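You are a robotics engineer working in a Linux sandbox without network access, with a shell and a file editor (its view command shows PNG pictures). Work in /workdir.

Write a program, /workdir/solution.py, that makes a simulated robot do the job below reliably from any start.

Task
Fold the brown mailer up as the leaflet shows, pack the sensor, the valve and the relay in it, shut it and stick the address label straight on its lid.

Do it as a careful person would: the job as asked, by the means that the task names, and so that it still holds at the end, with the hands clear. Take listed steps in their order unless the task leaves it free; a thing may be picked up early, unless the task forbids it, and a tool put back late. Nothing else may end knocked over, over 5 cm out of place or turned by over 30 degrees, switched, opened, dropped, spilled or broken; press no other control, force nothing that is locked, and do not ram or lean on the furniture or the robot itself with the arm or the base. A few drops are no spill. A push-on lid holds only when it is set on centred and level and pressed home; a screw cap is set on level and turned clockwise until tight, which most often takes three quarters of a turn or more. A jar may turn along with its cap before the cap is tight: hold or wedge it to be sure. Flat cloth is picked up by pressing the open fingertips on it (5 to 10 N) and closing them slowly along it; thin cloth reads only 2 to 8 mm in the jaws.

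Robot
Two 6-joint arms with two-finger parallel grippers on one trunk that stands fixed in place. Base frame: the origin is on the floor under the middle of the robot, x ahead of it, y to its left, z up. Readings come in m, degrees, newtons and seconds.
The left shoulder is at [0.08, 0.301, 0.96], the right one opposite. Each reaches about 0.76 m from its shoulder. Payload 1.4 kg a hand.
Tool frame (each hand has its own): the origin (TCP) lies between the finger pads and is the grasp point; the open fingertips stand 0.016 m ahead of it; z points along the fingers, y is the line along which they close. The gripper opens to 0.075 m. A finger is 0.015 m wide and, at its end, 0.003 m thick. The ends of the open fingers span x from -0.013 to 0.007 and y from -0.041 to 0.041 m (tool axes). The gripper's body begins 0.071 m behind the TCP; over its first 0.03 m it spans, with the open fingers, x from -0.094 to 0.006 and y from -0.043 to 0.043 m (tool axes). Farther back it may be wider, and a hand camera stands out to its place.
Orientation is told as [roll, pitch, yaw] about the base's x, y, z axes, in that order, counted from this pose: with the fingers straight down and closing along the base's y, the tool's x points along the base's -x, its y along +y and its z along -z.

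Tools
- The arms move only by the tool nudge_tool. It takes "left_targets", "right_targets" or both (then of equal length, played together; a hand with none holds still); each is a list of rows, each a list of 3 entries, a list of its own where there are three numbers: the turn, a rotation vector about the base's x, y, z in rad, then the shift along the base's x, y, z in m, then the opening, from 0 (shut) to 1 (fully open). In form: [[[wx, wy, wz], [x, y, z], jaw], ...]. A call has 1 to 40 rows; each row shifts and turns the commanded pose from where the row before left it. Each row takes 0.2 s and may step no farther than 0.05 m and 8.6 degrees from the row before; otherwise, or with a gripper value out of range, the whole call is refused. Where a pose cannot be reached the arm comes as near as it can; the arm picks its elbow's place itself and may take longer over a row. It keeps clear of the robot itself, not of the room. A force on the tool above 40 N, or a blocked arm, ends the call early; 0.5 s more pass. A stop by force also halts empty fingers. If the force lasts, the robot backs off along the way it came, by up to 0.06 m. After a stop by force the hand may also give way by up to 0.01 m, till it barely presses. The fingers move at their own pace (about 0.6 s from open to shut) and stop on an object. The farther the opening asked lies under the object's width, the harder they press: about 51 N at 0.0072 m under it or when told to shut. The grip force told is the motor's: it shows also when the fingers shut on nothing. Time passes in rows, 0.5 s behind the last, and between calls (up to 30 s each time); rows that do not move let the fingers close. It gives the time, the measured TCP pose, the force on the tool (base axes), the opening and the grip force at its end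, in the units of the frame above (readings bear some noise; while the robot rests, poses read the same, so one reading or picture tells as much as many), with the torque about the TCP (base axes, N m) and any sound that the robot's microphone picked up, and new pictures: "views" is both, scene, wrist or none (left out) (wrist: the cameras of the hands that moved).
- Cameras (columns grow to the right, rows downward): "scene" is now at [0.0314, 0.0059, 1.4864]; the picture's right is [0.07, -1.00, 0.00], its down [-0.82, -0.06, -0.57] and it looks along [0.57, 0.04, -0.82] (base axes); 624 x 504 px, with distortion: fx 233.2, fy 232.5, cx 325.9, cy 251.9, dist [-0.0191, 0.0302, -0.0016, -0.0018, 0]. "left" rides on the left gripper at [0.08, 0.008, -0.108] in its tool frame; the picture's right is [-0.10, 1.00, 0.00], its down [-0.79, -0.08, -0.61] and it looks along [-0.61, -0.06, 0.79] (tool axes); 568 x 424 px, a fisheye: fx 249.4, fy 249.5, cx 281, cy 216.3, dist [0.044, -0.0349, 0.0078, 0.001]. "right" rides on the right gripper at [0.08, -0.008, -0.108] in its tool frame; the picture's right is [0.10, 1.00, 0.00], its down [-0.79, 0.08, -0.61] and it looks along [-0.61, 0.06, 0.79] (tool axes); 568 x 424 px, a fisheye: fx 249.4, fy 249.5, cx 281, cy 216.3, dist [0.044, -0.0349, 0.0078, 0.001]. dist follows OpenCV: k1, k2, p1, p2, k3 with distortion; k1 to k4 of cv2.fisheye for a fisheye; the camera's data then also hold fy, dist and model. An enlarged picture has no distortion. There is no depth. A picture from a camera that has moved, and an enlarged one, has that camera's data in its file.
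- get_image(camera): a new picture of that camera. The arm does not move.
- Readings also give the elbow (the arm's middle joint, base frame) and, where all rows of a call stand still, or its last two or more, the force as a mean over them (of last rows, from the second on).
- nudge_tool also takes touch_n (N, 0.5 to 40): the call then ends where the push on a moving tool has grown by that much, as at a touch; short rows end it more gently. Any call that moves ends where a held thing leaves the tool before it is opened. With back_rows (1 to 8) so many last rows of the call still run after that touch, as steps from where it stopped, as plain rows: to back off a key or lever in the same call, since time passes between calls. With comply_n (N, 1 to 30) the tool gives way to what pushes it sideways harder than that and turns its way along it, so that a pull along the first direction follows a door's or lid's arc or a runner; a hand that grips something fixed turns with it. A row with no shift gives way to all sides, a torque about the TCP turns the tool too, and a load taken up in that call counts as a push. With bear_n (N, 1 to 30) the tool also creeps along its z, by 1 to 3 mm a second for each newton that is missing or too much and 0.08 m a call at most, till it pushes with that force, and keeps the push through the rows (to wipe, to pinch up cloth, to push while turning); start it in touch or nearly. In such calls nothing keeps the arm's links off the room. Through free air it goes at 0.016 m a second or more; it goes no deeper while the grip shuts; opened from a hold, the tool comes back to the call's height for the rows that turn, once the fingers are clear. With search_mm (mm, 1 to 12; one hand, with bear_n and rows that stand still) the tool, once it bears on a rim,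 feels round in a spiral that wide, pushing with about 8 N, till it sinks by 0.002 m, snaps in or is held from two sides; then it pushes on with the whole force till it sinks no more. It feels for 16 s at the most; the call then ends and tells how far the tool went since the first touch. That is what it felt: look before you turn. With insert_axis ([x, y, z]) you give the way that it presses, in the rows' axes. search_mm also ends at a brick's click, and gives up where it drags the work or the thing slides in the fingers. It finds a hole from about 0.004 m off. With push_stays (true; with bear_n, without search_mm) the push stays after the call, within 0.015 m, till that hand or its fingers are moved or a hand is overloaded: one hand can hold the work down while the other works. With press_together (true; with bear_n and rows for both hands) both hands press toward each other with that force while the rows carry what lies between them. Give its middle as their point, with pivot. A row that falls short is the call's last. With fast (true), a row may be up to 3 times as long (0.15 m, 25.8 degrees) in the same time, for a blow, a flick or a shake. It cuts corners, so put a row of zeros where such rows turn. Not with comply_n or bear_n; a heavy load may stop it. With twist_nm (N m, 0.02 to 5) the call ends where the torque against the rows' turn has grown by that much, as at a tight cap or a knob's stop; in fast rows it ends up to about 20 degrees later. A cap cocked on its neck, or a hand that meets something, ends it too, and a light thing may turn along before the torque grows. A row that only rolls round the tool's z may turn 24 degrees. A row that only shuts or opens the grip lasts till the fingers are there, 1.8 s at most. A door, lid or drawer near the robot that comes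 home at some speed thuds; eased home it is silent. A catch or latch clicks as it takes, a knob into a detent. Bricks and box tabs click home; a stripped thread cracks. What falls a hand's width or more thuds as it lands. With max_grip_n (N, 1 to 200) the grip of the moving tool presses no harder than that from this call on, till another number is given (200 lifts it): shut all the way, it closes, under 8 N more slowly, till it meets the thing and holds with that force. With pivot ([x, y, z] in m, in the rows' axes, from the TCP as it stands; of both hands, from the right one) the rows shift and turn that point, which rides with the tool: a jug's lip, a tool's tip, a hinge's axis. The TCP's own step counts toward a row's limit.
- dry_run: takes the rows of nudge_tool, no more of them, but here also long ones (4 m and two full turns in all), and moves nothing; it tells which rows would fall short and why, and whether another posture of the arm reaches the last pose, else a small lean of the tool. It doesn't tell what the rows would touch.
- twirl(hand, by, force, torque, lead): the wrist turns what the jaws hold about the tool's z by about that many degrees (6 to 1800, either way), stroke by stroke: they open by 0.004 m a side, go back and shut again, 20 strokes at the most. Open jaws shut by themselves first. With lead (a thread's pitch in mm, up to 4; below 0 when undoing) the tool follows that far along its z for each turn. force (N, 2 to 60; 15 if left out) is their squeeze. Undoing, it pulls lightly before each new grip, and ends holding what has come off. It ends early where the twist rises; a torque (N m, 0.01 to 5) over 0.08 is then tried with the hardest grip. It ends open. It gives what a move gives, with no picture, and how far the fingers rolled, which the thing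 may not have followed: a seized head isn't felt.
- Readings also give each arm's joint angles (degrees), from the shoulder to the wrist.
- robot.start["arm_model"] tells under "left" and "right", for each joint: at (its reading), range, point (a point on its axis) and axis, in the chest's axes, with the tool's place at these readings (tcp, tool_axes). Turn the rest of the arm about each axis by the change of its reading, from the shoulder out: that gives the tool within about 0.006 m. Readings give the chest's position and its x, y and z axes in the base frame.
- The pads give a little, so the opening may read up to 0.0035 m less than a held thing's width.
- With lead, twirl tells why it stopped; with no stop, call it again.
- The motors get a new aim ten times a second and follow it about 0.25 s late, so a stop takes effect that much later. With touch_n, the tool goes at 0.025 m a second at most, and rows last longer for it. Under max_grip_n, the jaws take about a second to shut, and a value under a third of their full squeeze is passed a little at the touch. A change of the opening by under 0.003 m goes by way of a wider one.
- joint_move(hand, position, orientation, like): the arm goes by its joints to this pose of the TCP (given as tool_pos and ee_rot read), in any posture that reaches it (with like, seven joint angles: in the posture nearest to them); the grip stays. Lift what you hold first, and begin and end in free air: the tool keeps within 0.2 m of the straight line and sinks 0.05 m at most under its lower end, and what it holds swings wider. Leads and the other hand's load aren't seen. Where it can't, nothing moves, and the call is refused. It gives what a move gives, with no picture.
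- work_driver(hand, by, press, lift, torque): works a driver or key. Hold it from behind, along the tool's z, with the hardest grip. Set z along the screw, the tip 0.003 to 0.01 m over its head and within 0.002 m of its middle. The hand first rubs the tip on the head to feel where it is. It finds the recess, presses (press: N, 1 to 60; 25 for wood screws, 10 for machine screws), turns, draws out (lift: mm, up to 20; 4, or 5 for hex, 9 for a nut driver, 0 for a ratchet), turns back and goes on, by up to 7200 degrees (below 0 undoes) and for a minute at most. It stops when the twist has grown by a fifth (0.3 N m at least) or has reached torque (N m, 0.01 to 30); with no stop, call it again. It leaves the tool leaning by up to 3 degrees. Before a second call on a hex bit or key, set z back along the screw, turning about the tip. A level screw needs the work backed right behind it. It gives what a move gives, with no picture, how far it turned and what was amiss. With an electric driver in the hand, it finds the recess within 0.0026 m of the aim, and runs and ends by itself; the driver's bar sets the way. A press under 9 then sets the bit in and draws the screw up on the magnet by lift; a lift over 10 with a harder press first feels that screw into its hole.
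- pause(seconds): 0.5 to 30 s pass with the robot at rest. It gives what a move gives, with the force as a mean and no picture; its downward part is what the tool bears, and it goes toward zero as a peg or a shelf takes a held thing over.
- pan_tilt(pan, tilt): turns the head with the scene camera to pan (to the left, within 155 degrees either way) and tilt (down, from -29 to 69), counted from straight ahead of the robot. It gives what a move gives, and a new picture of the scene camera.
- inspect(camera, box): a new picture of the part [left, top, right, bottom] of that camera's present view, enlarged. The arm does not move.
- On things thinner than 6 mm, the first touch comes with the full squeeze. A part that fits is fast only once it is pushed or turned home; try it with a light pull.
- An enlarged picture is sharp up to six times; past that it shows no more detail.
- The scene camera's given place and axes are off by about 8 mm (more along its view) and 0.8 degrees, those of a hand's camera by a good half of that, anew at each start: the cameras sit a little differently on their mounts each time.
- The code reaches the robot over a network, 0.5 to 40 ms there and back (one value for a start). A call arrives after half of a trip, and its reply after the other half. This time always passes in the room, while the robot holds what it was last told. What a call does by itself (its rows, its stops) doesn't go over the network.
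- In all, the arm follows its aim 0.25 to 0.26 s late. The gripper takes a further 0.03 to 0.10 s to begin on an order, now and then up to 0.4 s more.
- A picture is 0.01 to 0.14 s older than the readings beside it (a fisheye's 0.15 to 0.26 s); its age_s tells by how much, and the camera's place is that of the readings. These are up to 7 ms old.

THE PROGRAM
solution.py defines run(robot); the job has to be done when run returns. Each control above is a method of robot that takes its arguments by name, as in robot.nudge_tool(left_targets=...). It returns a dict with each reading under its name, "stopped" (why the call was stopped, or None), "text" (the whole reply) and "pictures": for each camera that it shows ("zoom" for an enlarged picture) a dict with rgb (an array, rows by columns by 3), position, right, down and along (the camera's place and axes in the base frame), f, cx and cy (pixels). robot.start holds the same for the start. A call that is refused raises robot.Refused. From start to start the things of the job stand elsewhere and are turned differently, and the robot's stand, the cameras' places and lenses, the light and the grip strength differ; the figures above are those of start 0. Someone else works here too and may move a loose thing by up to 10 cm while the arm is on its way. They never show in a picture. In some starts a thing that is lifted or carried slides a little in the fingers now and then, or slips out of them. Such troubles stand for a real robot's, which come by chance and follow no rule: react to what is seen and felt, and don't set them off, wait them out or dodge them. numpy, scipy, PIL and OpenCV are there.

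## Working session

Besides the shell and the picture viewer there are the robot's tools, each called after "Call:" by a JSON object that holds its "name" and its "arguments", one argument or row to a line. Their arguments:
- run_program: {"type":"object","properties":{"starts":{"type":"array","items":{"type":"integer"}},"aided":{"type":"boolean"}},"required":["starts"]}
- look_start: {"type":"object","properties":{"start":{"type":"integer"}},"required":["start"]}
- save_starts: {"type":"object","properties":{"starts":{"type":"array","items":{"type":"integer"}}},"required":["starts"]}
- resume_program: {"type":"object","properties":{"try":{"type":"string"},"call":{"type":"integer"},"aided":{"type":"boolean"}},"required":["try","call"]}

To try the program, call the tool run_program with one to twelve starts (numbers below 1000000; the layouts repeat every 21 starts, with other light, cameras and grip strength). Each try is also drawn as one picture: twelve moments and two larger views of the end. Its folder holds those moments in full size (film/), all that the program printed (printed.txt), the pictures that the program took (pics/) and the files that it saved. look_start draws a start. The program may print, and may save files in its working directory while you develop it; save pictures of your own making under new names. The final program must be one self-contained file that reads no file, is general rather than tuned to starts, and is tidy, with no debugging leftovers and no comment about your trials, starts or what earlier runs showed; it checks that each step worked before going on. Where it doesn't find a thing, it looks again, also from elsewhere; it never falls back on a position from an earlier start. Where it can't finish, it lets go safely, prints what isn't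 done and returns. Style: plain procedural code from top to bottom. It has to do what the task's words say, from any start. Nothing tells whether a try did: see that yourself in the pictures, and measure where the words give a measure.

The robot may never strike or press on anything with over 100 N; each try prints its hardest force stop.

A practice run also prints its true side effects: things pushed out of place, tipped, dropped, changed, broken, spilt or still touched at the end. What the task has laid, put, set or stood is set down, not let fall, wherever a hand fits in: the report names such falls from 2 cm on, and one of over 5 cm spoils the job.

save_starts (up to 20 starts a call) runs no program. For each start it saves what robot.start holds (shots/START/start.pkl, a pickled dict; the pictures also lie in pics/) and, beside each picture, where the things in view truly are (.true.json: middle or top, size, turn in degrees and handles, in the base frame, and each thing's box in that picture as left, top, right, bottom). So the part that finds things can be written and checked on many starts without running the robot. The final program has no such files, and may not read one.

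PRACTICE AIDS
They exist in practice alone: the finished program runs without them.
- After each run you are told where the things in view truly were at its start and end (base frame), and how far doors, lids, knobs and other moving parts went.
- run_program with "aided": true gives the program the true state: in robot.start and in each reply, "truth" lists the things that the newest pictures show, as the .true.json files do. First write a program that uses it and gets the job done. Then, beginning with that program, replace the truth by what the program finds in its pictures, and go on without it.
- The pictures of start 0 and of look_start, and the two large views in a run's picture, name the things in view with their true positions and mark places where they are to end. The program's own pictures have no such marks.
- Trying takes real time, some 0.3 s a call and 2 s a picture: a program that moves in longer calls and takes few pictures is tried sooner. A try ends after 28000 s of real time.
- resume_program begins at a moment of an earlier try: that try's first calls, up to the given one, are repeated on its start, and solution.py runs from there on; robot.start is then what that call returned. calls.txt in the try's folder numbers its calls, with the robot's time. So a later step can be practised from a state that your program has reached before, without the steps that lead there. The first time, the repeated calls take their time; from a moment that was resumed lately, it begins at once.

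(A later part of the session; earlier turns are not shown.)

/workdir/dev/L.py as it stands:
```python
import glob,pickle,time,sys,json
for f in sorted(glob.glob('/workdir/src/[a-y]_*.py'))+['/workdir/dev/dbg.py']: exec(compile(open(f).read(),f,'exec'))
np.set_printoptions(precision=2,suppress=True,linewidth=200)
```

```bash
cd /workdir; cat dev/e5.py; cat dev/sur.py; cat dev/go2.py dev/o.py
```

```text
def run(robot):
    init(robot); G['cam']=robot.start['pictures']['scene']
    setbox([0.411,0.009],-79)
    Rr=tool([-sd(35),0,-cd(35)],[0,-1,0]); tr=[3,0,16]
    lean=3; Y=-88
    R=tool([sd(lean),0,-cd(lean)],[-1,0,0]); tip=[3,37.5,16]
    def z(): r=robot.inspect(camera='left',box=[200,80,440,260]); angles(r); return r
    move(right=[W(B(70,Y,120),Rr,tr,jaw=0),W(B(70,Y,30),Rr,tr)],left=[W(B(-155,Y,80),R,tip,jaw=1),W(B(-155,Y,30),R,tip)],rest=1)
    move(right=[W(B(70,Y,15),Rr,tr)],left=[W(B(-155,Y,15),R,tip)],step=0.005,free=True)
    move(right=[W(B(70,Y,3),Rr,tr),W(B(70,Y,3),Rr,tr,V(-2,0,-12))],left=[W(B(-155,Y,0),R,tip),W(B(-155,Y,0),R,tip,V(0,0,-1))],step=0.005)
    z0=inB(G['arm']['left']['way']['p']+err('left'))[2]
    def rad(a,f): return W(B(-90-52*cd(a),Y,z0+52*sd(a)),R,tip,V(f*cd(a),0,-f*sd(a)+0.5))
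    for f in (7,4):
        move(left=[W(B(-155,Y,z0),R,tip,V(2,0,-2)),W(B(-142,Y,z0),R,tip,V(3,0,-2)),W(B(-142,Y,z0),R,tip,V(f,0,-2))],step=0.003); rep('left','in')
        for a in (10,20,30,45):
            move(left=[rad(a,f)],step=0.004); rep('left',a,''); r=z()
        move(left=[W(B(-135,Y,60),R,tip),W(B(-160,Y,30),R,tip),W(B(-155,Y,0),R,tip)],step=0.01); rep('left','free',''); r=z()
        if truth(r)['left front ear']['now']>10: break
    else: return
    def arc(a,r=42): return W(B(-90-r*cd(a),Y,2+r*sd(a)),R,tip)
    for top in (70,90,120,150,190):
        move(left=[W(B(-138,Y,4),R,tip)]+[arc(a) for a in range(20,top+1,10)],step=0.008); rep('left',top,''); z()
        move(left=[arc(a) for a in range(top,9,-10)],step=0.01); rep('left','free',''); z()
    robot.pause(seconds=20); z()
    robot.pause(seconds=30); z()
"""Offline stand-in for the robot and the blank (own rough model)."""
import numpy as np, mujoco, cv2, copy
from scipy.spatial.transform import Rotation as Rot
from scipy.spatial import ConvexHull
K={}; exec(open('/workdir/dev/core2.py').read(),K)
ik,fk,chain,R0=K['ik'],K['fk'],K['chain'],K['R0']
KP=np.array([80,80,80,10,10,10.]); KD=np.array([5,5,5,1.0,0.8,0.5]); FR=np.radians(K['BAND'])*KP
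def rect(x0,x1,y0,y1): return [(x0,y0),(x1,y0),(x1,y1),(x0,y1)]
def panels():
    P=[('floor',None,None,None,0,[rect(-93,93,-59,59)])]
    P+=[('front wall','floor',(0,-59),(-1,0),180,[rect(-90,90,-123.5,-60.5)]),('back wall','floor',(0,59),(1,0),180,[rect(-90,90,60.5,123.5)]),
        ('lid','back wall',(0,124),(1,0),165,[rect(-82.7,82.7,125,239)]),
        ('tuck flap','lid',(0,239),(1,0),155,[[(-77.5,240),(77.5,240),(77.5,281),(72,294),(60,299),(-60,299),(-72,294),(-77.5,281)]])]
    for s,n in ((-1,'left'),(1,'right')):
        m=lambda L:[(s*x,y) for x,y in L]; ax=(0,-s)
        ear=[(91,62.5),(141,62.5),(144,66),(144,107),(120,119.5),(91,121)]
        P+=[(n+' front ear','front wall',(s*90,0),ax,58,[m([(x,-y) for x,y in ear])]),(n+' back ear','back wall',(s*90,0),ax,58,[m(ear)]),
            (n+' outer wall','floor',(s*93,0),ax,121,[m([(94.5,-59),(99,-60.5),(158.5,-60.5),(158.5,60.5),(99,60.5),(94.5,59)])]),
            (n+' wall top',n+' outer wall',(s*158.5,0),ax,113,[m(rect(158.5,165,-56.5,56.5))]),
            (n+' inner wall',n+' wall top',(s*165,0),ax,113,[m([(165,-56.5),(227.7,-53.7),(227.7,53.7),(165,56.5)])]),
            (n+' lid wing','lid',(s*82.7,0),ax,107,[m([(83.5,126),(95,128),(108,136),(123,153),(138,176),(138,214.5),(83.5,233)])])]
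    return P
PAN=panels()
def fmt(a): return ' '.join('%.6g'%x for x in np.ravel(a))
def quat(R): return fmt(np.roll(Rot.from_matrix(R).as_quat(),1))
def cyl(a,b,r,n=10):
    a,b=np.array(a,float),np.array(b,float); d=(b-a)/np.linalg.norm(b-a); u=np.cross(d,[.3,.5,.8]); u/=np.linalg.norm(u); v=np.cross(d,u)
    t=np.arange(n)*2*np.pi/n; c=r*(np.outer(np.cos(t),u)+np.outer(np.sin(t),v)); return np.vstack([a+c,b+c])
def box(x0,x1,y0,y1,z0,z1): return np.array([(x,y,z) for x in(x0,x1) for y in(y0,y1) for z in(z0,z1)],float)
def sec(z,x0,x1,y0,y1): return [(x,y,z) for x in(x0,x1) for y in(y0,y1)]
FSEC=[sec(16,-6,6,0,2.5),sec(-8,-27,6.5,0.5,7),sec(-24,-43,7,2,15),sec(-46,-72,7,3.5,29),sec(-62,-96,7,4,29)]
class Refused(Exception): pass
class Robot:
    Refused=Refused
    def __init__(s,pose=(0.37,0,-90),k=0.0019,mu_t=0.4,mu_f=1.0,mu_c=0.35,offs=None,angles={},q0=None,dens=0.5,parts=()):
        s.mesh=[]; s.col=[]
        def geom(V,col,extra='',name=None):
            s.mesh.append(np.array(V,float)/1000); s.col.append(col); i=len(s.mesh)-1
            return f'<geom type="mesh" mesh="m{i}" name="{name or "g"}#{i}" {extra}/>'
        def arm(h):
            g=K['SIGN'][h]; ct='contype="%d" conaffinity="%d" priority="2" friction="%g 0.005 0.0001" condim="4"'%((2,5,mu_f) if g>0 else (4,3,mu_f))
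            J=lambda i,ax:f'<joint name="{h}{i}" axis="{fmt(ax)}" damping="{KD[i]}" frictionloss="{FR[i]}" armature="{0.03 if i<3 else 0.004}" solreffriction="0.004 1" solimpfriction="0.99 0.999 0.001"/>'
            Bd=lambda p,m:f'<body pos="{fmt(np.array(p)/1000)}" gravcomp="1">'+f'<inertial pos="0 0 0" mass="{m}" diaginertia="0.002 0.002 0.002"/>'
            dk,wh=(70,70,80),(225,225,235)
            x=Bd((60,300*g,960),0.3)+J(0,(0,0,-g))+Bd((20,0,0),0.8)+J(1,(0,1,0))+geom(cyl((0,0,0),(0,0,264),38),wh,ct,h+' upper')
            x+=Bd((0,0,264),1.0)+J(2,(0,1,0))+geom(cyl((40,0,55),(245,0,60),32),wh,ct,h+' forearm')
            x+=Bd((245,0,60),0.5)+J(3,(0,1,0))+geom(cyl((0,-35,0),(0,35,0),32),dk,ct,h+' j4')+geom(cyl((JM[0],0,-74),(JM[1],0,-74),32),dk,ct,h+' j5')+geom(cyl((10,0,0),(JM[0]+15,0,-60),26),dk,ct,h+' j45')
            x+=Bd((0,0,-74),0.35)+J(4,(g,0,0))+Bd((0,0,0),0.4)+J(5,(0,0,g))
            x+=f'<body name="{h}tcp" pos="{fmt(R0@[0.044,0,0.1663])}" quat="{quat(R0)}" gravcomp="1"><inertial pos="-0.04 0 -0.1" mass="0.4" diaginertia="0.001 0.001 0.001"/>'
            x+=geom(cyl((-44,0,-84),(-44,0,-192),31),dk,ct,h+' wrist')+geom(box(-96,7,-45,45,-84,-62),dk,ct,h+' palm')+geom(box(-94,-72,-17,17,-110,-84),dk,ct,h+' palm2')
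            x+=geom(cyl((75,0,-120),(102,0,-120),14,6),(60,60,160),ct,h+' cam')+geom(box(0,80,-5,5,-126,-118),(60,60,160),ct,h+' post')
            for f in(1,-1):
                x+=f'<body gravcomp="1"><inertial pos="0 0 -0.03" mass="0.06" diaginertia="1e-4 1e-4 1e-4"/><joint name="{h}f{f}" type="slide" axis="0 {f} 0" damping="60" armature="0.5" range="0 0.0375"/>'
                for a,b in zip(FSEC,FSEC[1:]): x+=geom(np.array(a+b)*[1,f,1],(50,50,55) if f>0 else (100,60,60),ct,h+(' tip' if a is FSEC[0] else ' finger'))
                x+='</body>'
            return x+'</body>'*7
        def pan(name):
            n,par,o,ax,w,polys=next(p for p in PAN if p[0]==name)
            x=f'<body name="{n}" pos="{pose[0]} {pose[1]} 0.7415" euler="0 0 {np.radians(pose[2])}"><freejoint/>' if par is None else f'<body name="{n}"><joint name="{n}" pos="{o[0]/1000} {o[1]/1000} 0" axis="{ax[0]} {ax[1]} 0" stiffness="{k*w}" damping="{k*w*0.03}" armature="2e-5" range="-1.0 3.0"/>'
            for pl in polys: x+=geom([(a,b,z) for a,b in pl for z in(-1.5,1.5)],(190,150,100),f'density="{dens/0.003}" contype="1" conaffinity="15" friction="{mu_c}"',n)
            return x+''.join(pan(p[0]) for p in PAN if p[1]==name)+'</body>'
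        JM=(30,92)
        body=arm('left')+arm('right')+pan('floor')
        for nm,size,p,yaw,col in parts:
            body+=f'<body name="{nm}" pos="{p[0]} {p[1]} {0.74+size[2]/2000}" euler="0 0 {np.radians(yaw)}"><freejoint/>'+geom(box(-size[0]/2,size[0]/2,-size[1]/2,size[1]/2,-size[2]/2,size[2]/2),col,'mass="0.04" contype="1" conaffinity="15" friction="0.5"',nm)+'</body>'
        xml=f'''<mujoco><compiler angle="radian"/><option timestep="0.002" integrator="implicitfast" cone="elliptic" impratio="10"><flag multiccd="enable"/></option>
<default><geom solref="0.005 1" solimp="0.95 0.99 0.001"/></default><asset>{''.join(f'<mesh name="m{i}" vertex="{fmt(V)}"/>' for i,V in enumerate(s.mesh))}</asset>
<worldbody><geom name="table#" type="plane" size="1 1 1" pos="0 0 0.74" contype="8" conaffinity="7" priority="1" friction="{mu_t}"/>{body}</worldbody>
<contact>{''.join(f'<exclude body1="{n} outer wall" body2="{n} inner wall"/>' for n in('left','right'))}</contact>
<equality>{''.join(f'<joint joint1="{h}f1" joint2="{h}f-1" solref="0.004 1"/>' for h in('left','right'))}</equality>
<actuator>{''.join(''.join(f'<position joint="{h}{i}" kp="{KP[i]}"/>' for i in range(6))+''.join(f'<position joint="{h}f{f}" kp="14000" forcerange="-51 51"/>' for f in(1,-1)) for h in('left','right'))}</actuator></mujoco>'''
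        s.m=m=mujoco.MjModel.from_xml_string(xml); s.d=d=mujoco.MjData(m)
        s.off=np.array([0,0,90,90,90,0.]); s.offs=offs or {h:np.zeros(6) for h in('left','right')}
        s.qa={h:m.joint(h+'0').qposadr[0] for h in('left','right')}; s.cmd={}; s.jaw={}; s.jt={}; s.qt={}
        for h in s.qa:
            s.cmd[h]=(np.array([0.30,0.33*K['SIGN'][h],0.955]),R0.copy()); s.qt[h]=ik(h,*s.cmd[h]); s.jaw[h]=s.jt[h]=1.
            d.qpos[s.qa[h]:s.qa[h]+8]=np.r_[np.radians(s.qt[h]-s.off+s.offs[h]),0.0375,0.0375]
        s.hn=[p[0] for p in PAN[1:]]; s.ha=np.array([m.joint(n).qposadr[0] for n in s.hn]); s.latched=set()
        for n,a in angles.items(): d.qpos[m.joint(n).qposadr[0]]=m.qpos_spring[m.joint(n).qposadr[0]]=np.radians(a)
        s.frames=[]; s.fdt=None; s.hits={}; s.calls=0; s.hull=[ConvexHull(m.mesh_vert[m.mesh_vertadr[i]:m.mesh_vertadr[i]+m.mesh_vertnum[i]]) for i in range(m.nmesh)]
        s.tick(10); s.start=s.read()
    def save(s): return copy.deepcopy((s.d.qpos.copy(),s.d.qvel.copy(),s.m.qpos_spring.copy(),s.m.jnt_stiffness.copy(),s.cmd,s.jaw,s.jt,s.qt,s.latched,s.d.time))
    def load(s,st):
        s.d.qpos[:],s.d.qvel[:],s.m.qpos_spring[:],s.m.jnt_stiffness[:],s.cmd,s.jaw,s.jt,s.qt,s.latched,s.d.time=copy.deepcopy(st); s.tick(1); s.start=s.read()
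    def tick(s,n,goal=None):
        m,d=s.m,s.d; goal=goal or {h:ik(h,*s.cmd[h]) for h in s.qa}
        for _ in range(n):
            for j,h in enumerate(s.qa):
                s.qt[h]=s.qt[h]+(goal[h]-s.qt[h])*0.15; s.jt[h]+=np.clip(s.jaw[h]-s.jt[h],-0.033,0.033)
                d.ctrl[8*j:8*j+8]=np.r_[np.radians(s.qt[h]-s.off+s.offs[h]),[s.jt[h]*0.0375-(0.0036 if s.jt[h]<0.005 else 0)]*2]
            mujoco.mj_step(m,d,10)
            a=np.degrees(d.qpos[s.ha]); r=np.degrees(m.qpos_spring[s.ha]); r2=np.clip(r,0.56*a-7,0.56*a+s.rev)
            m.qpos_spring[s.ha]=np.radians(r2)
            for n_ in('left','right'):
                i=[s.hn.index(n_+x) for x in(' outer wall',' wall top',' inner wall')]
                if n_ not in s.latched and a[i[1]]+a[i[2]]>176 and abs(a[i[0]]-90)<6: s.latched.add(n_); s.sound=True
                if n_ in s.latched:
                    m.qpos_spring[s.ha[i]]=np.pi/2
                    for x in i: m.jnt_stiffness[m.joint(s.hn[x]).id]=3.
            f=np.zeros(6)
            if int(d.time*50+.5)%3==0:
              for i in range(d.ncon):
                g=sorted(m.geom(x).name.split('#')[0] for x in d.contact.geom[i])
                if any(x.split()[-1] in('upper','forearm','j4','j5','j45','wrist','palm','palm2','cam','post','finger') for x in g):
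                    mujoco.mj_contactForce(m,d,i,f); key=' / '.join(g)
                    if f[0]>0.3: s.warn(key,f[0])
            if s.fdt and d.time>=s.fnext: s.snap(); s.fnext=d.time+s.fdt
    rev=40; sound=False
    def film(s,dt): s.fdt=dt; s.fnext=s.d.time; s.frames=[]
    def snap(s,tag=''): s.frames.append((s.d.geom_xpos.copy(),s.d.geom_xmat.copy(),'%.1f %s'%(s.d.time,tag)))
    def q(s,h): return np.degrees(s.d.qpos[s.qa[h]:s.qa[h]+6])+s.off-s.offs[h]
    def force(s,h):
        P,ax,p,R=chain(h,s.q(h)); J=np.cross(ax,p-P); v=s.m.joint(h+'0').dofadr[0]; return np.r_[-np.linalg.lstsq(J,KP*np.radians(s.qt[h]-s.q(h))-KD*s.d.qvel[v:v+6],rcond=None)[0],0,0,0]
    def read(s,stopped=None):
        r=dict(time=round(s.d.time,1),stopped=stopped,text='sound: click' if s.sound else '',pictures={}); s.sound=False
        for h in s.qa:
            p,R=fk(h,s.q(h)); r[h+'_tool_pos']=p; r[h+'_ee_rot']=Rot.from_matrix(R@R0).as_euler('xyz',degrees=True); w=s.force(h)
            r[h+'_contact_force']=w[:3]; r[h+'_gripper_force']=abs(s.d.actuator_force[8*(h=='right')+6]); r[h+'_wrist_torque']=w[3:]; r[h+'_finger_gap']=2*s.d.qpos[s.qa[h]+6]
        b=s.d.body('floor'); M=b.xmat.reshape(3,3)
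        r['truth']=[dict(name='brown mailer',centre=list(b.xpos.round(4).astype(float)),yaw=round(float(np.degrees(np.arctan2(M[1,0],M[0,0]))),1),tilt=round(float(np.degrees(np.arccos(min(1,M[2,2]))))))]+[dict(name='brown mailer '+n,now=round(float(np.degrees(a)),1)) for n,a in zip(s.hn,s.d.qpos[s.ha])]
        return r
    def nudge_tool(s,left_targets=None,right_targets=None,**kw):
        T={h:t for h,t in(('left',left_targets),('right',right_targets)) if t}; s.calls+=1
        if 'max_grip_n' in kw:
            for h in T:
                for f in (6,7): s.m.actuator_forcerange[8*(h=='right')+f]=np.array([-1,1])*min(51,kw['max_grip_n'])
        for i in range(len(next(iter(T.values())))):
            for _ in range(5):
                for h in T:
                    w,t,s.jaw[h]=T[h][i]; s.cmd[h]=(s.cmd[h][0]+np.array(t)/5,K['rv'](np.array(w)/5)@s.cmd[h][1])
                s.tick(2)
            s.guard()
            if max(np.linalg.norm(s.force(h)[:3]) for h in T)>40:
                for h in T: s.cmd[h]=fk(h,s.q(h))
                s.tick(25); return s.read('force')
        s.tick(28); return s.read()
    def guard(s):
        if not hasattr(s,'d2'): s.d2=mujoco.MjData(s.m); s.gg={h:[g for g in range(s.m.ngeom) if s.m.geom_contype[g]==c and s.m.geom(g).name.split('#')[0].split()[-1] not in('tip','finger')] for h,c in(('left',2),('right',4))}
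        d=s.d2; m=s.m
        for h in s.qa:
            q=ik(h,*s.cmd[h]); d.qpos[s.qa[h]:s.qa[h]+6]=np.radians(q-s.off); p,R=fk(h,s.q(h))
            o=max(np.linalg.norm(p-s.cmd[h][0])/0.11,np.degrees(Rot.from_matrix(R@s.cmd[h][1].T).magnitude())/22)
            if o>1 and np.linalg.norm(s.d.qvel[m.joint(h+'0').dofadr[0]:][:6])<0.3: s.warn('BLOCK '+h,o)
            mg=min((q-K['LO']).min(),(K['HI']-q).min())
            if mg<2: s.warn('LIMIT %s q%d'%(h,np.argmin(np.minimum(q-K['LO'],K['HI']-q))+1),2-mg)
        for a in s.gg['left']:
            for b in s.gg['right']:
                if np.linalg.norm(d.geom_xpos[a]-d.geom_xpos[b])<m.geom_rbound[a]+m.geom_rbound[b]+0.02:
                    x=mujoco.mj_geomDistance(m,d,a,b,0.03,None)
                    if x<0.015: s.warn('GUARD '+m.geom(a).name.split('#')[0]+'/'+m.geom(b).name.split('#')[0],15-1000*x)
        for h in s.qa:
            for g in s.gg[h]:
                P=s.hull[m.geom_dataid[g]].points@d.geom_xmat[g].reshape(3,3).T+d.geom_xpos[g]; k=(abs(P[:,1])<0.2)&(P[:,2]<1.0)
                if k.any() and P[k,0].min()<s.bodyx: s.warn('BODY '+m.geom(g).name.split('#')[0],1000*(s.bodyx-P[k,0].min()))
    bodyx=0.16
    def warn(s,k,v):
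        if v>s.hits.get(k,(0,))[0]: s.hits[k]=(round(float(v),1),round(s.d.time))
    def pause(s,seconds): s.tick(int(min(seconds,2)*50)); return s.read()
    def inspect(s,**kw): return s.read()
    get_image=inspect
    def draw(s,fr,az,el,c,sc,W=400,H=330):
        xp,xm,tag=fr; v=np.array([K['cd'](el)*K['cd'](az),K['cd'](el)*K['sd'](az),-K['sd'](el)]); r=np.cross(v,[0,0,1.]); r/=np.linalg.norm(r); dn=np.cross(v,r)
        im=np.full((H,W,3),205,'u1'); zb=np.full((H,W),1e9,'f4'); Lg=-v*0.6+[0.2,0.3,0.7]
        for g in range(1,s.m.ngeom):
            i=s.m.geom_dataid[g]; hl=s.hull[i]; M=xm[g].reshape(3,3); P=(hl.points@M.T+xp[g]-c)@np.array([r,dn,v]).T*sc+[W/2,H/2,0]; N=hl.equations[:,:3]@M.T
            for t,n in zip(hl.simplices,N):
                if n@v>-1e-3: continue
                Q=P[t]; x0,y0=np.maximum(Q[:,:2].min(0).astype(int)-1,0); x1,y1=np.minimum(Q[:,:2].max(0).astype(int)+2,[W,H])
                if x1<=x0 or y1<=y0: continue
                mk=np.zeros((y1-y0,x1-x0),'u1'); cv2.fillConvexPoly(mk,((Q[:,:2]-[x0,y0])*16).astype('i4'),1,8,4)
                z=np.clip(Q[0,2]-((np.arange(x0,x1)[None]-Q[0,0])*(n@r)+(np.arange(y0,y1)[:,None]-Q[0,1])*(n@dn))/(n@v),Q[:,2].min(),Q[:,2].max())
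                ok=(mk>0)&(z<zb[y0:y1,x0:x1]); zb[y0:y1,x0:x1][ok]=z[ok]; im[y0:y1,x0:x1][ok]=np.clip(np.array(s.col[i])*(0.65+0.45*(n@Lg)),0,255)
        e=np.zeros((H,W),bool); e[1:]|=abs(np.diff(zb,axis=0))>6; e[:,1:]|=abs(np.diff(zb,axis=1))>6; im[e]=(im[e]*0.35).astype('u1')
        cv2.putText(im,tag,(3,13),0,0.45,(200,0,0)); return im
    def sheet(s,views=((0,35),),c=(0.37,0,0.83),sc=850,cols=4,n=12,out='/workdir/scratch/m.png',**kw):
        F=s.frames if len(s.frames)<=n else [s.frames[int(i)] for i in np.linspace(0,len(s.frames)-1,n)]
        I=[s.draw(f,*v,np.array(c),sc,**kw) for f in F for v in views]; I+=[I[0]*0]*(-len(I)%cols)
        cv2.imwrite(out,np.vstack([np.hstack(I[i:i+cols]) for i in range(0,len(I),cols)])[...,::-1])
"python3 dev/go2.py prog.py [film dt] [python lines run afterwards]"
import sys; sys.path.insert(0,'/workdir/dev')
import sur
exec(open('/workdir/dev/L.py').read()); D['sur']=True; SUR={}; STATE=None
NAMES={'front':'front wall','back':'back wall','lid':'lid','tuck':'tuck flap'}
for n,w in (('L','left'),('R','right')): NAMES.update({'front ear'+n:w+' front ear','back ear'+n:w+' back ear','wing'+n:w+' lid wing','outer'+n:w+' outer wall','top'+n:w+' wall top','inner'+n:w+' inner wall'})
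def look(h=None,*a,**k):
    call('inspect'); t=D['truth']['brown mailer']; debug('look'); S['box']=flat_pose(t['centre'][0]*1000,t['centre'][1]*1000,t['yaw']); S['folds']={k:D['truth'][v]['now'] for k,v in NAMES.items()}; return True
def find_mailer(): look(); return 0,0
def calibrate(*a): pass
def checkpoint(n): pass
exec(open(sys.argv[1]).read())
rb=sur.Robot(**SUR); rb.film(float(sys.argv[2]) if len(sys.argv)>2 else 2)
try: run(rb)
except Exception: print(traceback.format_exc()[-600:])
print('T',round(rb.d.time),rb.hits)
exec(sys.argv[3] if len(sys.argv)>3 else 'rb.sheet()')
"o.py run cols width n n n ... : montage of the program's own debug pictures"
import sys,glob,cv2,numpy as np
d=sys.argv[1]; d=d if '/' in d else f'/workdir/runs/{d}'; cols,w=int(sys.argv[2]),int(sys.argv[3]); a=sys.argv[4:]
F=sorted(glob.glob(d+'/o*.jpg'),key=lambda f:int(f.split('/o')[-1][:-4])); N=[int(f.split('/o')[-1][:-4]) for f in F]
if a: F=[f for f,n in zip(F,N) if any(int(x.split('-')[0])<=n<=int(x.split('-')[-1]) for x in a)]
I=[]
for f in F:
    im=cv2.resize(cv2.imread(f),(w,int(w*0.78)),interpolation=cv2.INTER_AREA); cv2.putText(im,f.split('/o')[-1][:-4],(3,14),0,0.5,(0,0,255),2); I.append(im)
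I+=[I[0]*0]*(-len(I)%cols); cv2.imwrite('/workdir/scratch/m.png',np.vstack([np.hstack(I[i:i+cols]) for i in range(0,len(I),cols)]))
```

View /workdir/start0/pics/000_scene.png

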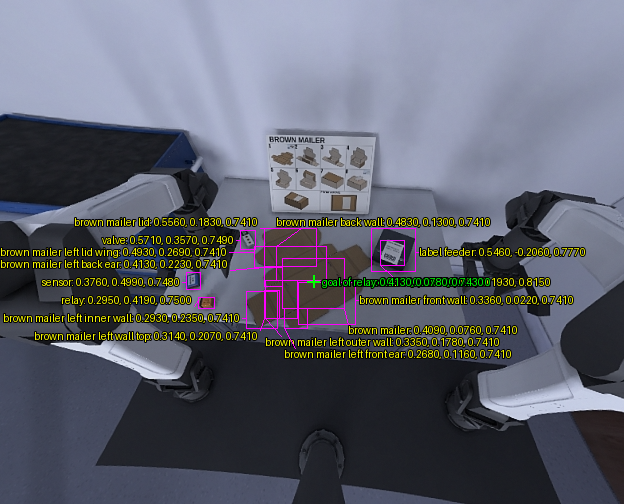

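```bash
cd /workdir && ls scratch | head -60; ls runs/002_start0 runs/002_start0/pics runs/017_start1; cat runs/017_start1/printed.txt | cut -c1-220 | head -70
```

```text
all.png
cal0.pkl
cal1.pkl
leaf.png
m.png
rect.png
rect_raw.png
t.py
runs/002_start0:
calls.txt
film.png
pics
printed.txt
solution.py

runs/002_start0/pics:
001_zoom.png
006_zoom.png
007_zoom.png

runs/017_start1:
calls.txt
film.png
printed.txt
solution.py
in l at [-145.   -89.3    0.6] err [-3.  -1.3  0.3] F [-9.2 -0.7  2.5] t 10.8
10 l at [-144.2  -88.9    8.3] err [-3.  -0.9 -1. ] F [-8.4  0.2 -1.1] t 11.9    {'left front ear': 7.5} [([0.411, 0.009, 0.742], -79.0, 0)]
20 l at [-143.1  -89.    15.7] err [-4.2 -1.  -2.4] F [-7.8  1.2 -0.9] t 13.1    {'left front ear': 15.2} [([0.411, 0.009, 0.742], -79.0, 0)]
30 l at [-141.2  -89.    22.4] err [-6.1 -1.  -3.9] F [-7.7 -0.4 -0.6] t 14.2    {'left front ear': 22.9} [([0.411, 0.009, 0.742], -79.0, 0)]
45 l at [-136.9  -88.7   31.9] err [-10.2  -0.7  -5.2] F [-6.5 -0.3  1.7] t 15.6    {'left front ear': 33.9} [([0.411, 0.009, 0.742], -79.0, 0)]
free l at [-156.9  -89.3    0.4] err [-1.9 -1.3  0.4] F [-0.7  1.1  3.9] t 18.4    {'left front ear': 11.2} [([0.411, 0.009, 0.742], -79.0, 0)]
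70 l at [-118.   -86.4   42.4] err [-13.6   1.6   0.9] F [-3.6 -1.4  1.4] t 20.9    {'left front ear': 65.0} [([0.411, 0.009, 0.742], -79.0, 0)]
free l at [-141.5  -89.7   10.1] err [-10.1  -1.7   0.8] F [-0.1 -0.1  2.1] t 22.9    {'left front ear': 31.5} [([0.411, 0.009, 0.742], -79.0, 0)]
90 l at [-97.2 -86.4  43.8] err [-7.2  1.6 -0.2] F [-3.8 -1.4  0.6] t 25.6    {'left front ear': 88.3} [([0.411, 0.009, 0.742], -79.0, 0)]
free l at [-133.8  -90.1    9.5] err [-2.4 -2.1  0.2] F [ 0.5 -0.1  1.1] t 28.0    {'left front ear': 43.1} [([0.411, 0.009, 0.742], -79.0, 0)]
120 l at [-77.5 -87.   40. ] err [-8.5  1.   1.6] F [-3.2 -1.7  0.6] t 31.3    {'left front ear': 116.9} [([0.411, 0.009, 0.742], -79.0, 0)]
free l at [-133.2  -88.8    7.7] err [-1.8 -0.8 -1.6] F [0.9 1.  0.9] t 34.3    {'left front ear': 58.7} [([0.411, 0.009, 0.742], -79.0, 0)]
150 l at [-64.  -87.3  23.2] err [-10.4   0.7   0.2] F [-2.9 -1.6  1.2] t 38.3    {'left front ear': 149.3} [([0.411, 0.009, 0.742], -79.0, 0)]
free l at [-133.6  -88.6    8.2] err [-2.2 -0.6 -1.1] F [-0.2  0.2  1.4] t 41.8    {'left front ear': 76.7} [([0.411, 0.009, 0.742], -79.0, 0)]
  ! stopped in row 21 (left hand): the force on the tool passed its limit at 40 N (the readings are from after the stop); the commanded pose is now the measured one ['stops so far: 1, the hardest at 40 N', 'stopped in ro
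Traceback (most recent call last):
  File "solution.py", line 119, in run
    move(left=[W(B(-138,Y,4),R,tip)]+[arc(a) for a in range(20,top+1,10)],step=0.008); rep('left',top,''); z()
    ~~~~^^^^^^^^^^^^^^^^^^^^^^^^^^^^^^^^^^^^^^^^^^^^^^^^^^^^^^^^^^^^^^^^^^^^^^^^^^^^^
  File "solution.py", line 73, in move
    if r['stopped'] or 'out of reach' in r['text']: raise RuntimeError('stopped')
                                                    ^^^^^^^^^^^^^^^^^^^^^^^^^^^^^
RuntimeError: stopped
```

View /workdir/scratch/leaf.png

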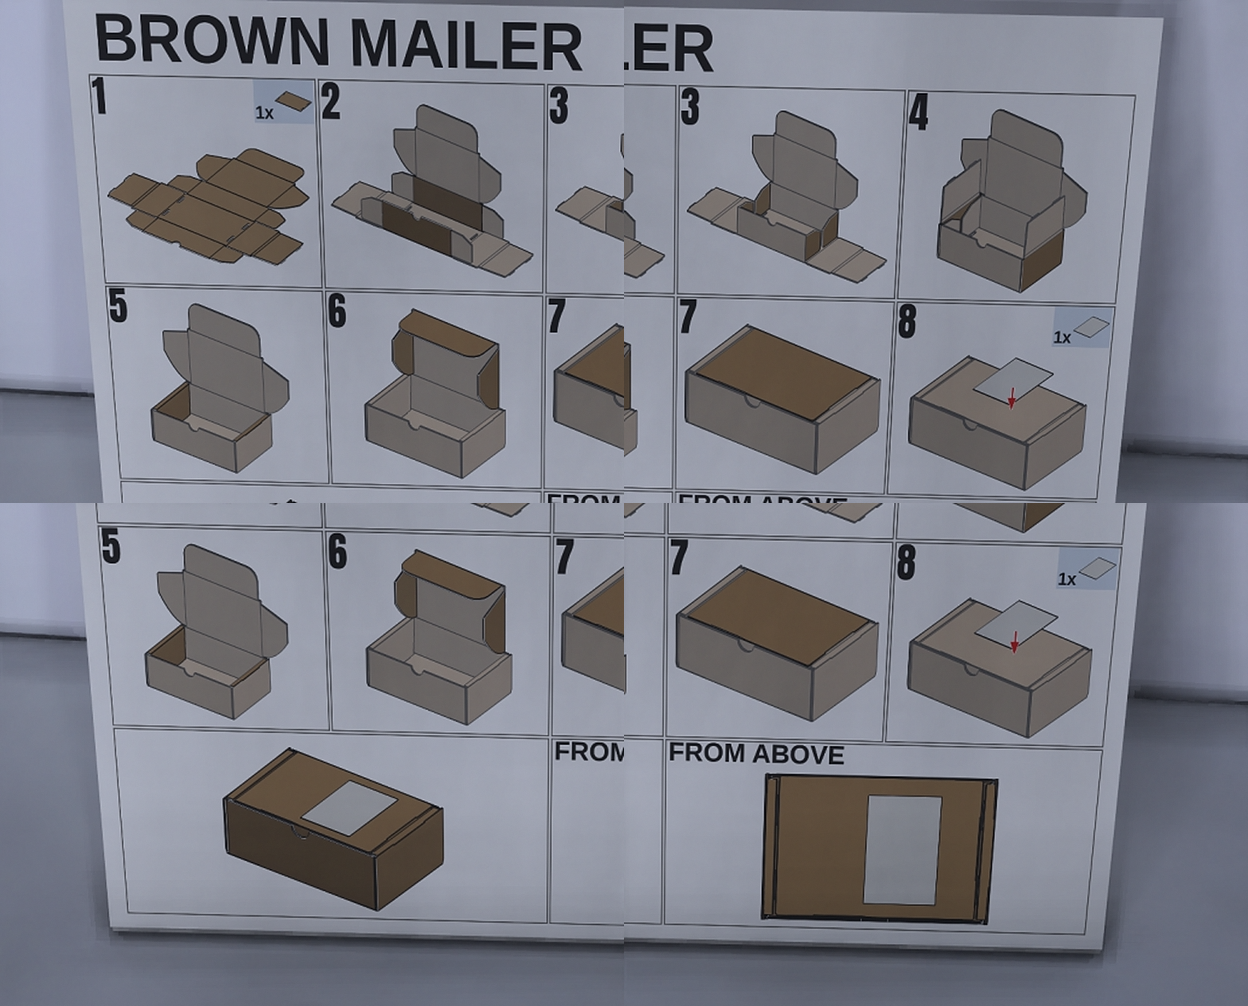

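```bash
cd /workdir && python3 dev/o.py 026_start1 3 420 && cat runs/026_start1/printed.txt | cut -c1-200 | head -40
```

```text
[29] calibration [ 2.1 -0.4  0.1 -3.1  3.7  0.9] [-0.4 -0.7  1.1 -1.7  2.   1. ] [array([-1.5,  3.7, -3.3]), array([ 6.1,  0.7, -3.6])] 2.412124424594678 8 |  box[-8. -7.  1.] y1 t0
CHECKPOINT cal call 29 t 47.4
[32] look left [ 0.3 -0.8  0.   0.2  0.1 -0.1 -0.3 -0.2  0.1] 0.94 |  box[-8. -7.  1.] y1 t0
[36] hover l at [-30.8 -52.5  10.5] miss [-0.8 -0.5 -1.5] rot [-0.1 -0.   0.1] F [-0.   0.3 -0.3] gap 75.0 grip 0
[37] down l at [-29.8 -73.1   2.1] miss [ 0.2 -1.6  0.2] rot [-0.5 -0.2 -0.5] F [-0.5  1.6 16.8] gap 74.9 grip 0
[39] look left [ 0.1 -0.3  0.   2.5  1.6  1.  -0.2 -0.6  0.5] 0.9 |  box[-8. -6.  1.] y1 t0
[40] squeeze l at [-31.  -71.6   3.1] miss [-0.8 -0.4  1.1] rot [-0.1  0.1 -0.1] F [-2.5 -1.1 17.4] gap 70.6 grip 6
[41] 5 l at [-32.3 -51.8   4.2] miss [-1.4  2.6  1.2] rot [ 1.6  1.  -0. ] F [-2.4 -2.5 14.7] gap 70.3 grip 5
[43]  | front=8 box[-9. -7.  1.] y1 t0
[ WARN:0@49.412] global loadsave.cpp:1063 imwrite_ Unsupported depth image for selected encoder is fallbacked to CV_8U.
[44] 12 l at [-31.8 -47.8   2.6] miss [-0.9  6.5 -0.4] rot [ 1.2  0.1 -0.2] F [-2.2 -1.2 13.1] gap 53.1 grip 0
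[46]  |  box[ -7. -10.   2.] y1 t0
[47] 20 l at [-29.9 -38.7  -3.2] miss [ 1.1 15.6 -6.2] rot [ 2.9 -0.5 -0.6] F [-2.2  0.1 11.7] gap 18.4 grip 0
[49]  |  box[ -7. -17.   2.] y1 t0
[50] 33 l at [-28.5 -38.6 -12.7] miss [  2.5  15.7 -15.7] rot [ 3.5 -1.1 -0.9] F [-3.2 -1.4  9.6] gap 0.0 grip 0
[52]  |  box[ -6. -17.   2.] y1 t0
[56] free |  box[ -6. -17.   2.] y1 t0
[58] look None [  1.2 -10.1   0.4  -0.   -0.   -0.    0.   -0.    0.   -0.8] 0.99 |  box[ -6. -17.   2.] y1 t0
[62] look left [ 0.2 -0.7 -0.   0.2  0.1 -0.3 -0.3 -0.1  0.1] 0.93 |  box[-9. -7.  2.] y1 t0
[66] hover l at [-31.7 -51.8  12.7] miss [-1.7  0.2  0.7] rot [-0.1  0.4 -0.2] F [0.7 0.1 0.9] gap 75.1 grip 0
[67] down l at [-30.1 -72.2   1.8] miss [-0.1 -0.7 -0.1] rot [-0.6  0.1 -0.1] F [ 0.8 -0.2 17. ] gap 75.1 grip 0
[69] look left [ 0.  -0.2  0.   1.4  0.5  1.  -0.2 -0.5  0.1] 0.89 |  box[-8. -7.  2.] y1 t0
[70] squeeze l at [-29.8 -71.3   3.3] miss [ 0.2 -0.   1.4] rot [-0.3 -0.  -0.2] F [-0.7 -1.5 17.2] gap 67.6 grip 8
[71] 5 l at [-30.1 -54.9   4.4] miss [-0.3  0.7  1.4] rot [ 0.9  0.8 -0.4] F [-1.5 -3.  13.4] gap 67.1 grip 8
[73]  | front=8 Lfrontear=1 box[-8. -5.  1.] y1 t0
[74] 12 l at [-30.3 -54.1   4.5] miss [-0.5  1.5  1.5] rot [ 1.2  0.6 -0.4] F [-1.5 -4.1 13.5] gap 66.8 grip 6
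[76]  | front=16 Lfrontear=1 box[-8. -5.  1.] y1 t0
[77] 20 l at [-30.6 -53.4   4.3] miss [-0.8  2.2  1.3] rot [ 0.6  0.4 -0.3] F [-2.3 -2.5 14.3] gap 65.3 grip 0
[79]  | front=3 Lfrontear=1 box[-8. -5.  1.] y1 t0
[80] 33 l at [-31.4 -52.5   3.8] miss [-1.6  3.   0.8] rot [ 0.7  0.4 -0.1] F [-2.4 -3.1 14.4] gap 65.3 grip 0
[82]  | front=3 Lfrontear=1 box[-8. -5.  1.] y1 t0
[86] free | front=3 box[-8. -5.  2.] y1 t0
[88] look None [-0.1  1.5 -0.1  0.  -0.  -0.   0.  -0.   0.  -1.3] 0.99 | Lfrontear=1 box[-8. -5.  2.] y1 t0
[92] look left [ 0.2 -0.9  0.   0.2  0.1 -1.3 -0.2 -0.2  0.1] 0.88 | front=3 Lfrontear=1 box[-8. -7.  2.] y1 t0
[96] hover l at [-28.3 -52.2  11.5] miss [ 1.7 -0.2 -0.5] rot [-0.  -0.4 -0. ] F [ 0.7 -0.1  1.1] gap 75.2 grip 0
[97] down l at [-29.6 -73.6   1. ] miss [ 0.4 -2.2 -1. ] rot [-0.4 -0.3 -0.1] F [-0.7  0.9 17.6] gap 75.1 grip 0
[99] look left [ 0.1 -0.3  0.   2.4  1.   0.  -0.2 -0.7  0.5] 0.84 | front=3 Lfrontear=1 box[-8. -6.  2.] y1 t0
[100] squeeze l at [-29.6 -72.5   2.2] miss [ 0.5 -1.3  0.2] rot [ 0.1 -0.2 -0.2] F [-1.9 -2.  14.4] gap 67.0 grip 9
[101] 5 l at [-30.1 -53.3   2.6] miss [-0.5  3.7 -0.4] rot [ 0.6  0.2 -0.3] F [-2.7  0.1 13.2] gap 54.3 grip 0
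[103]  | front=4 Lfrontear=1 box[ -7. -10.   2.] y1 t0
```

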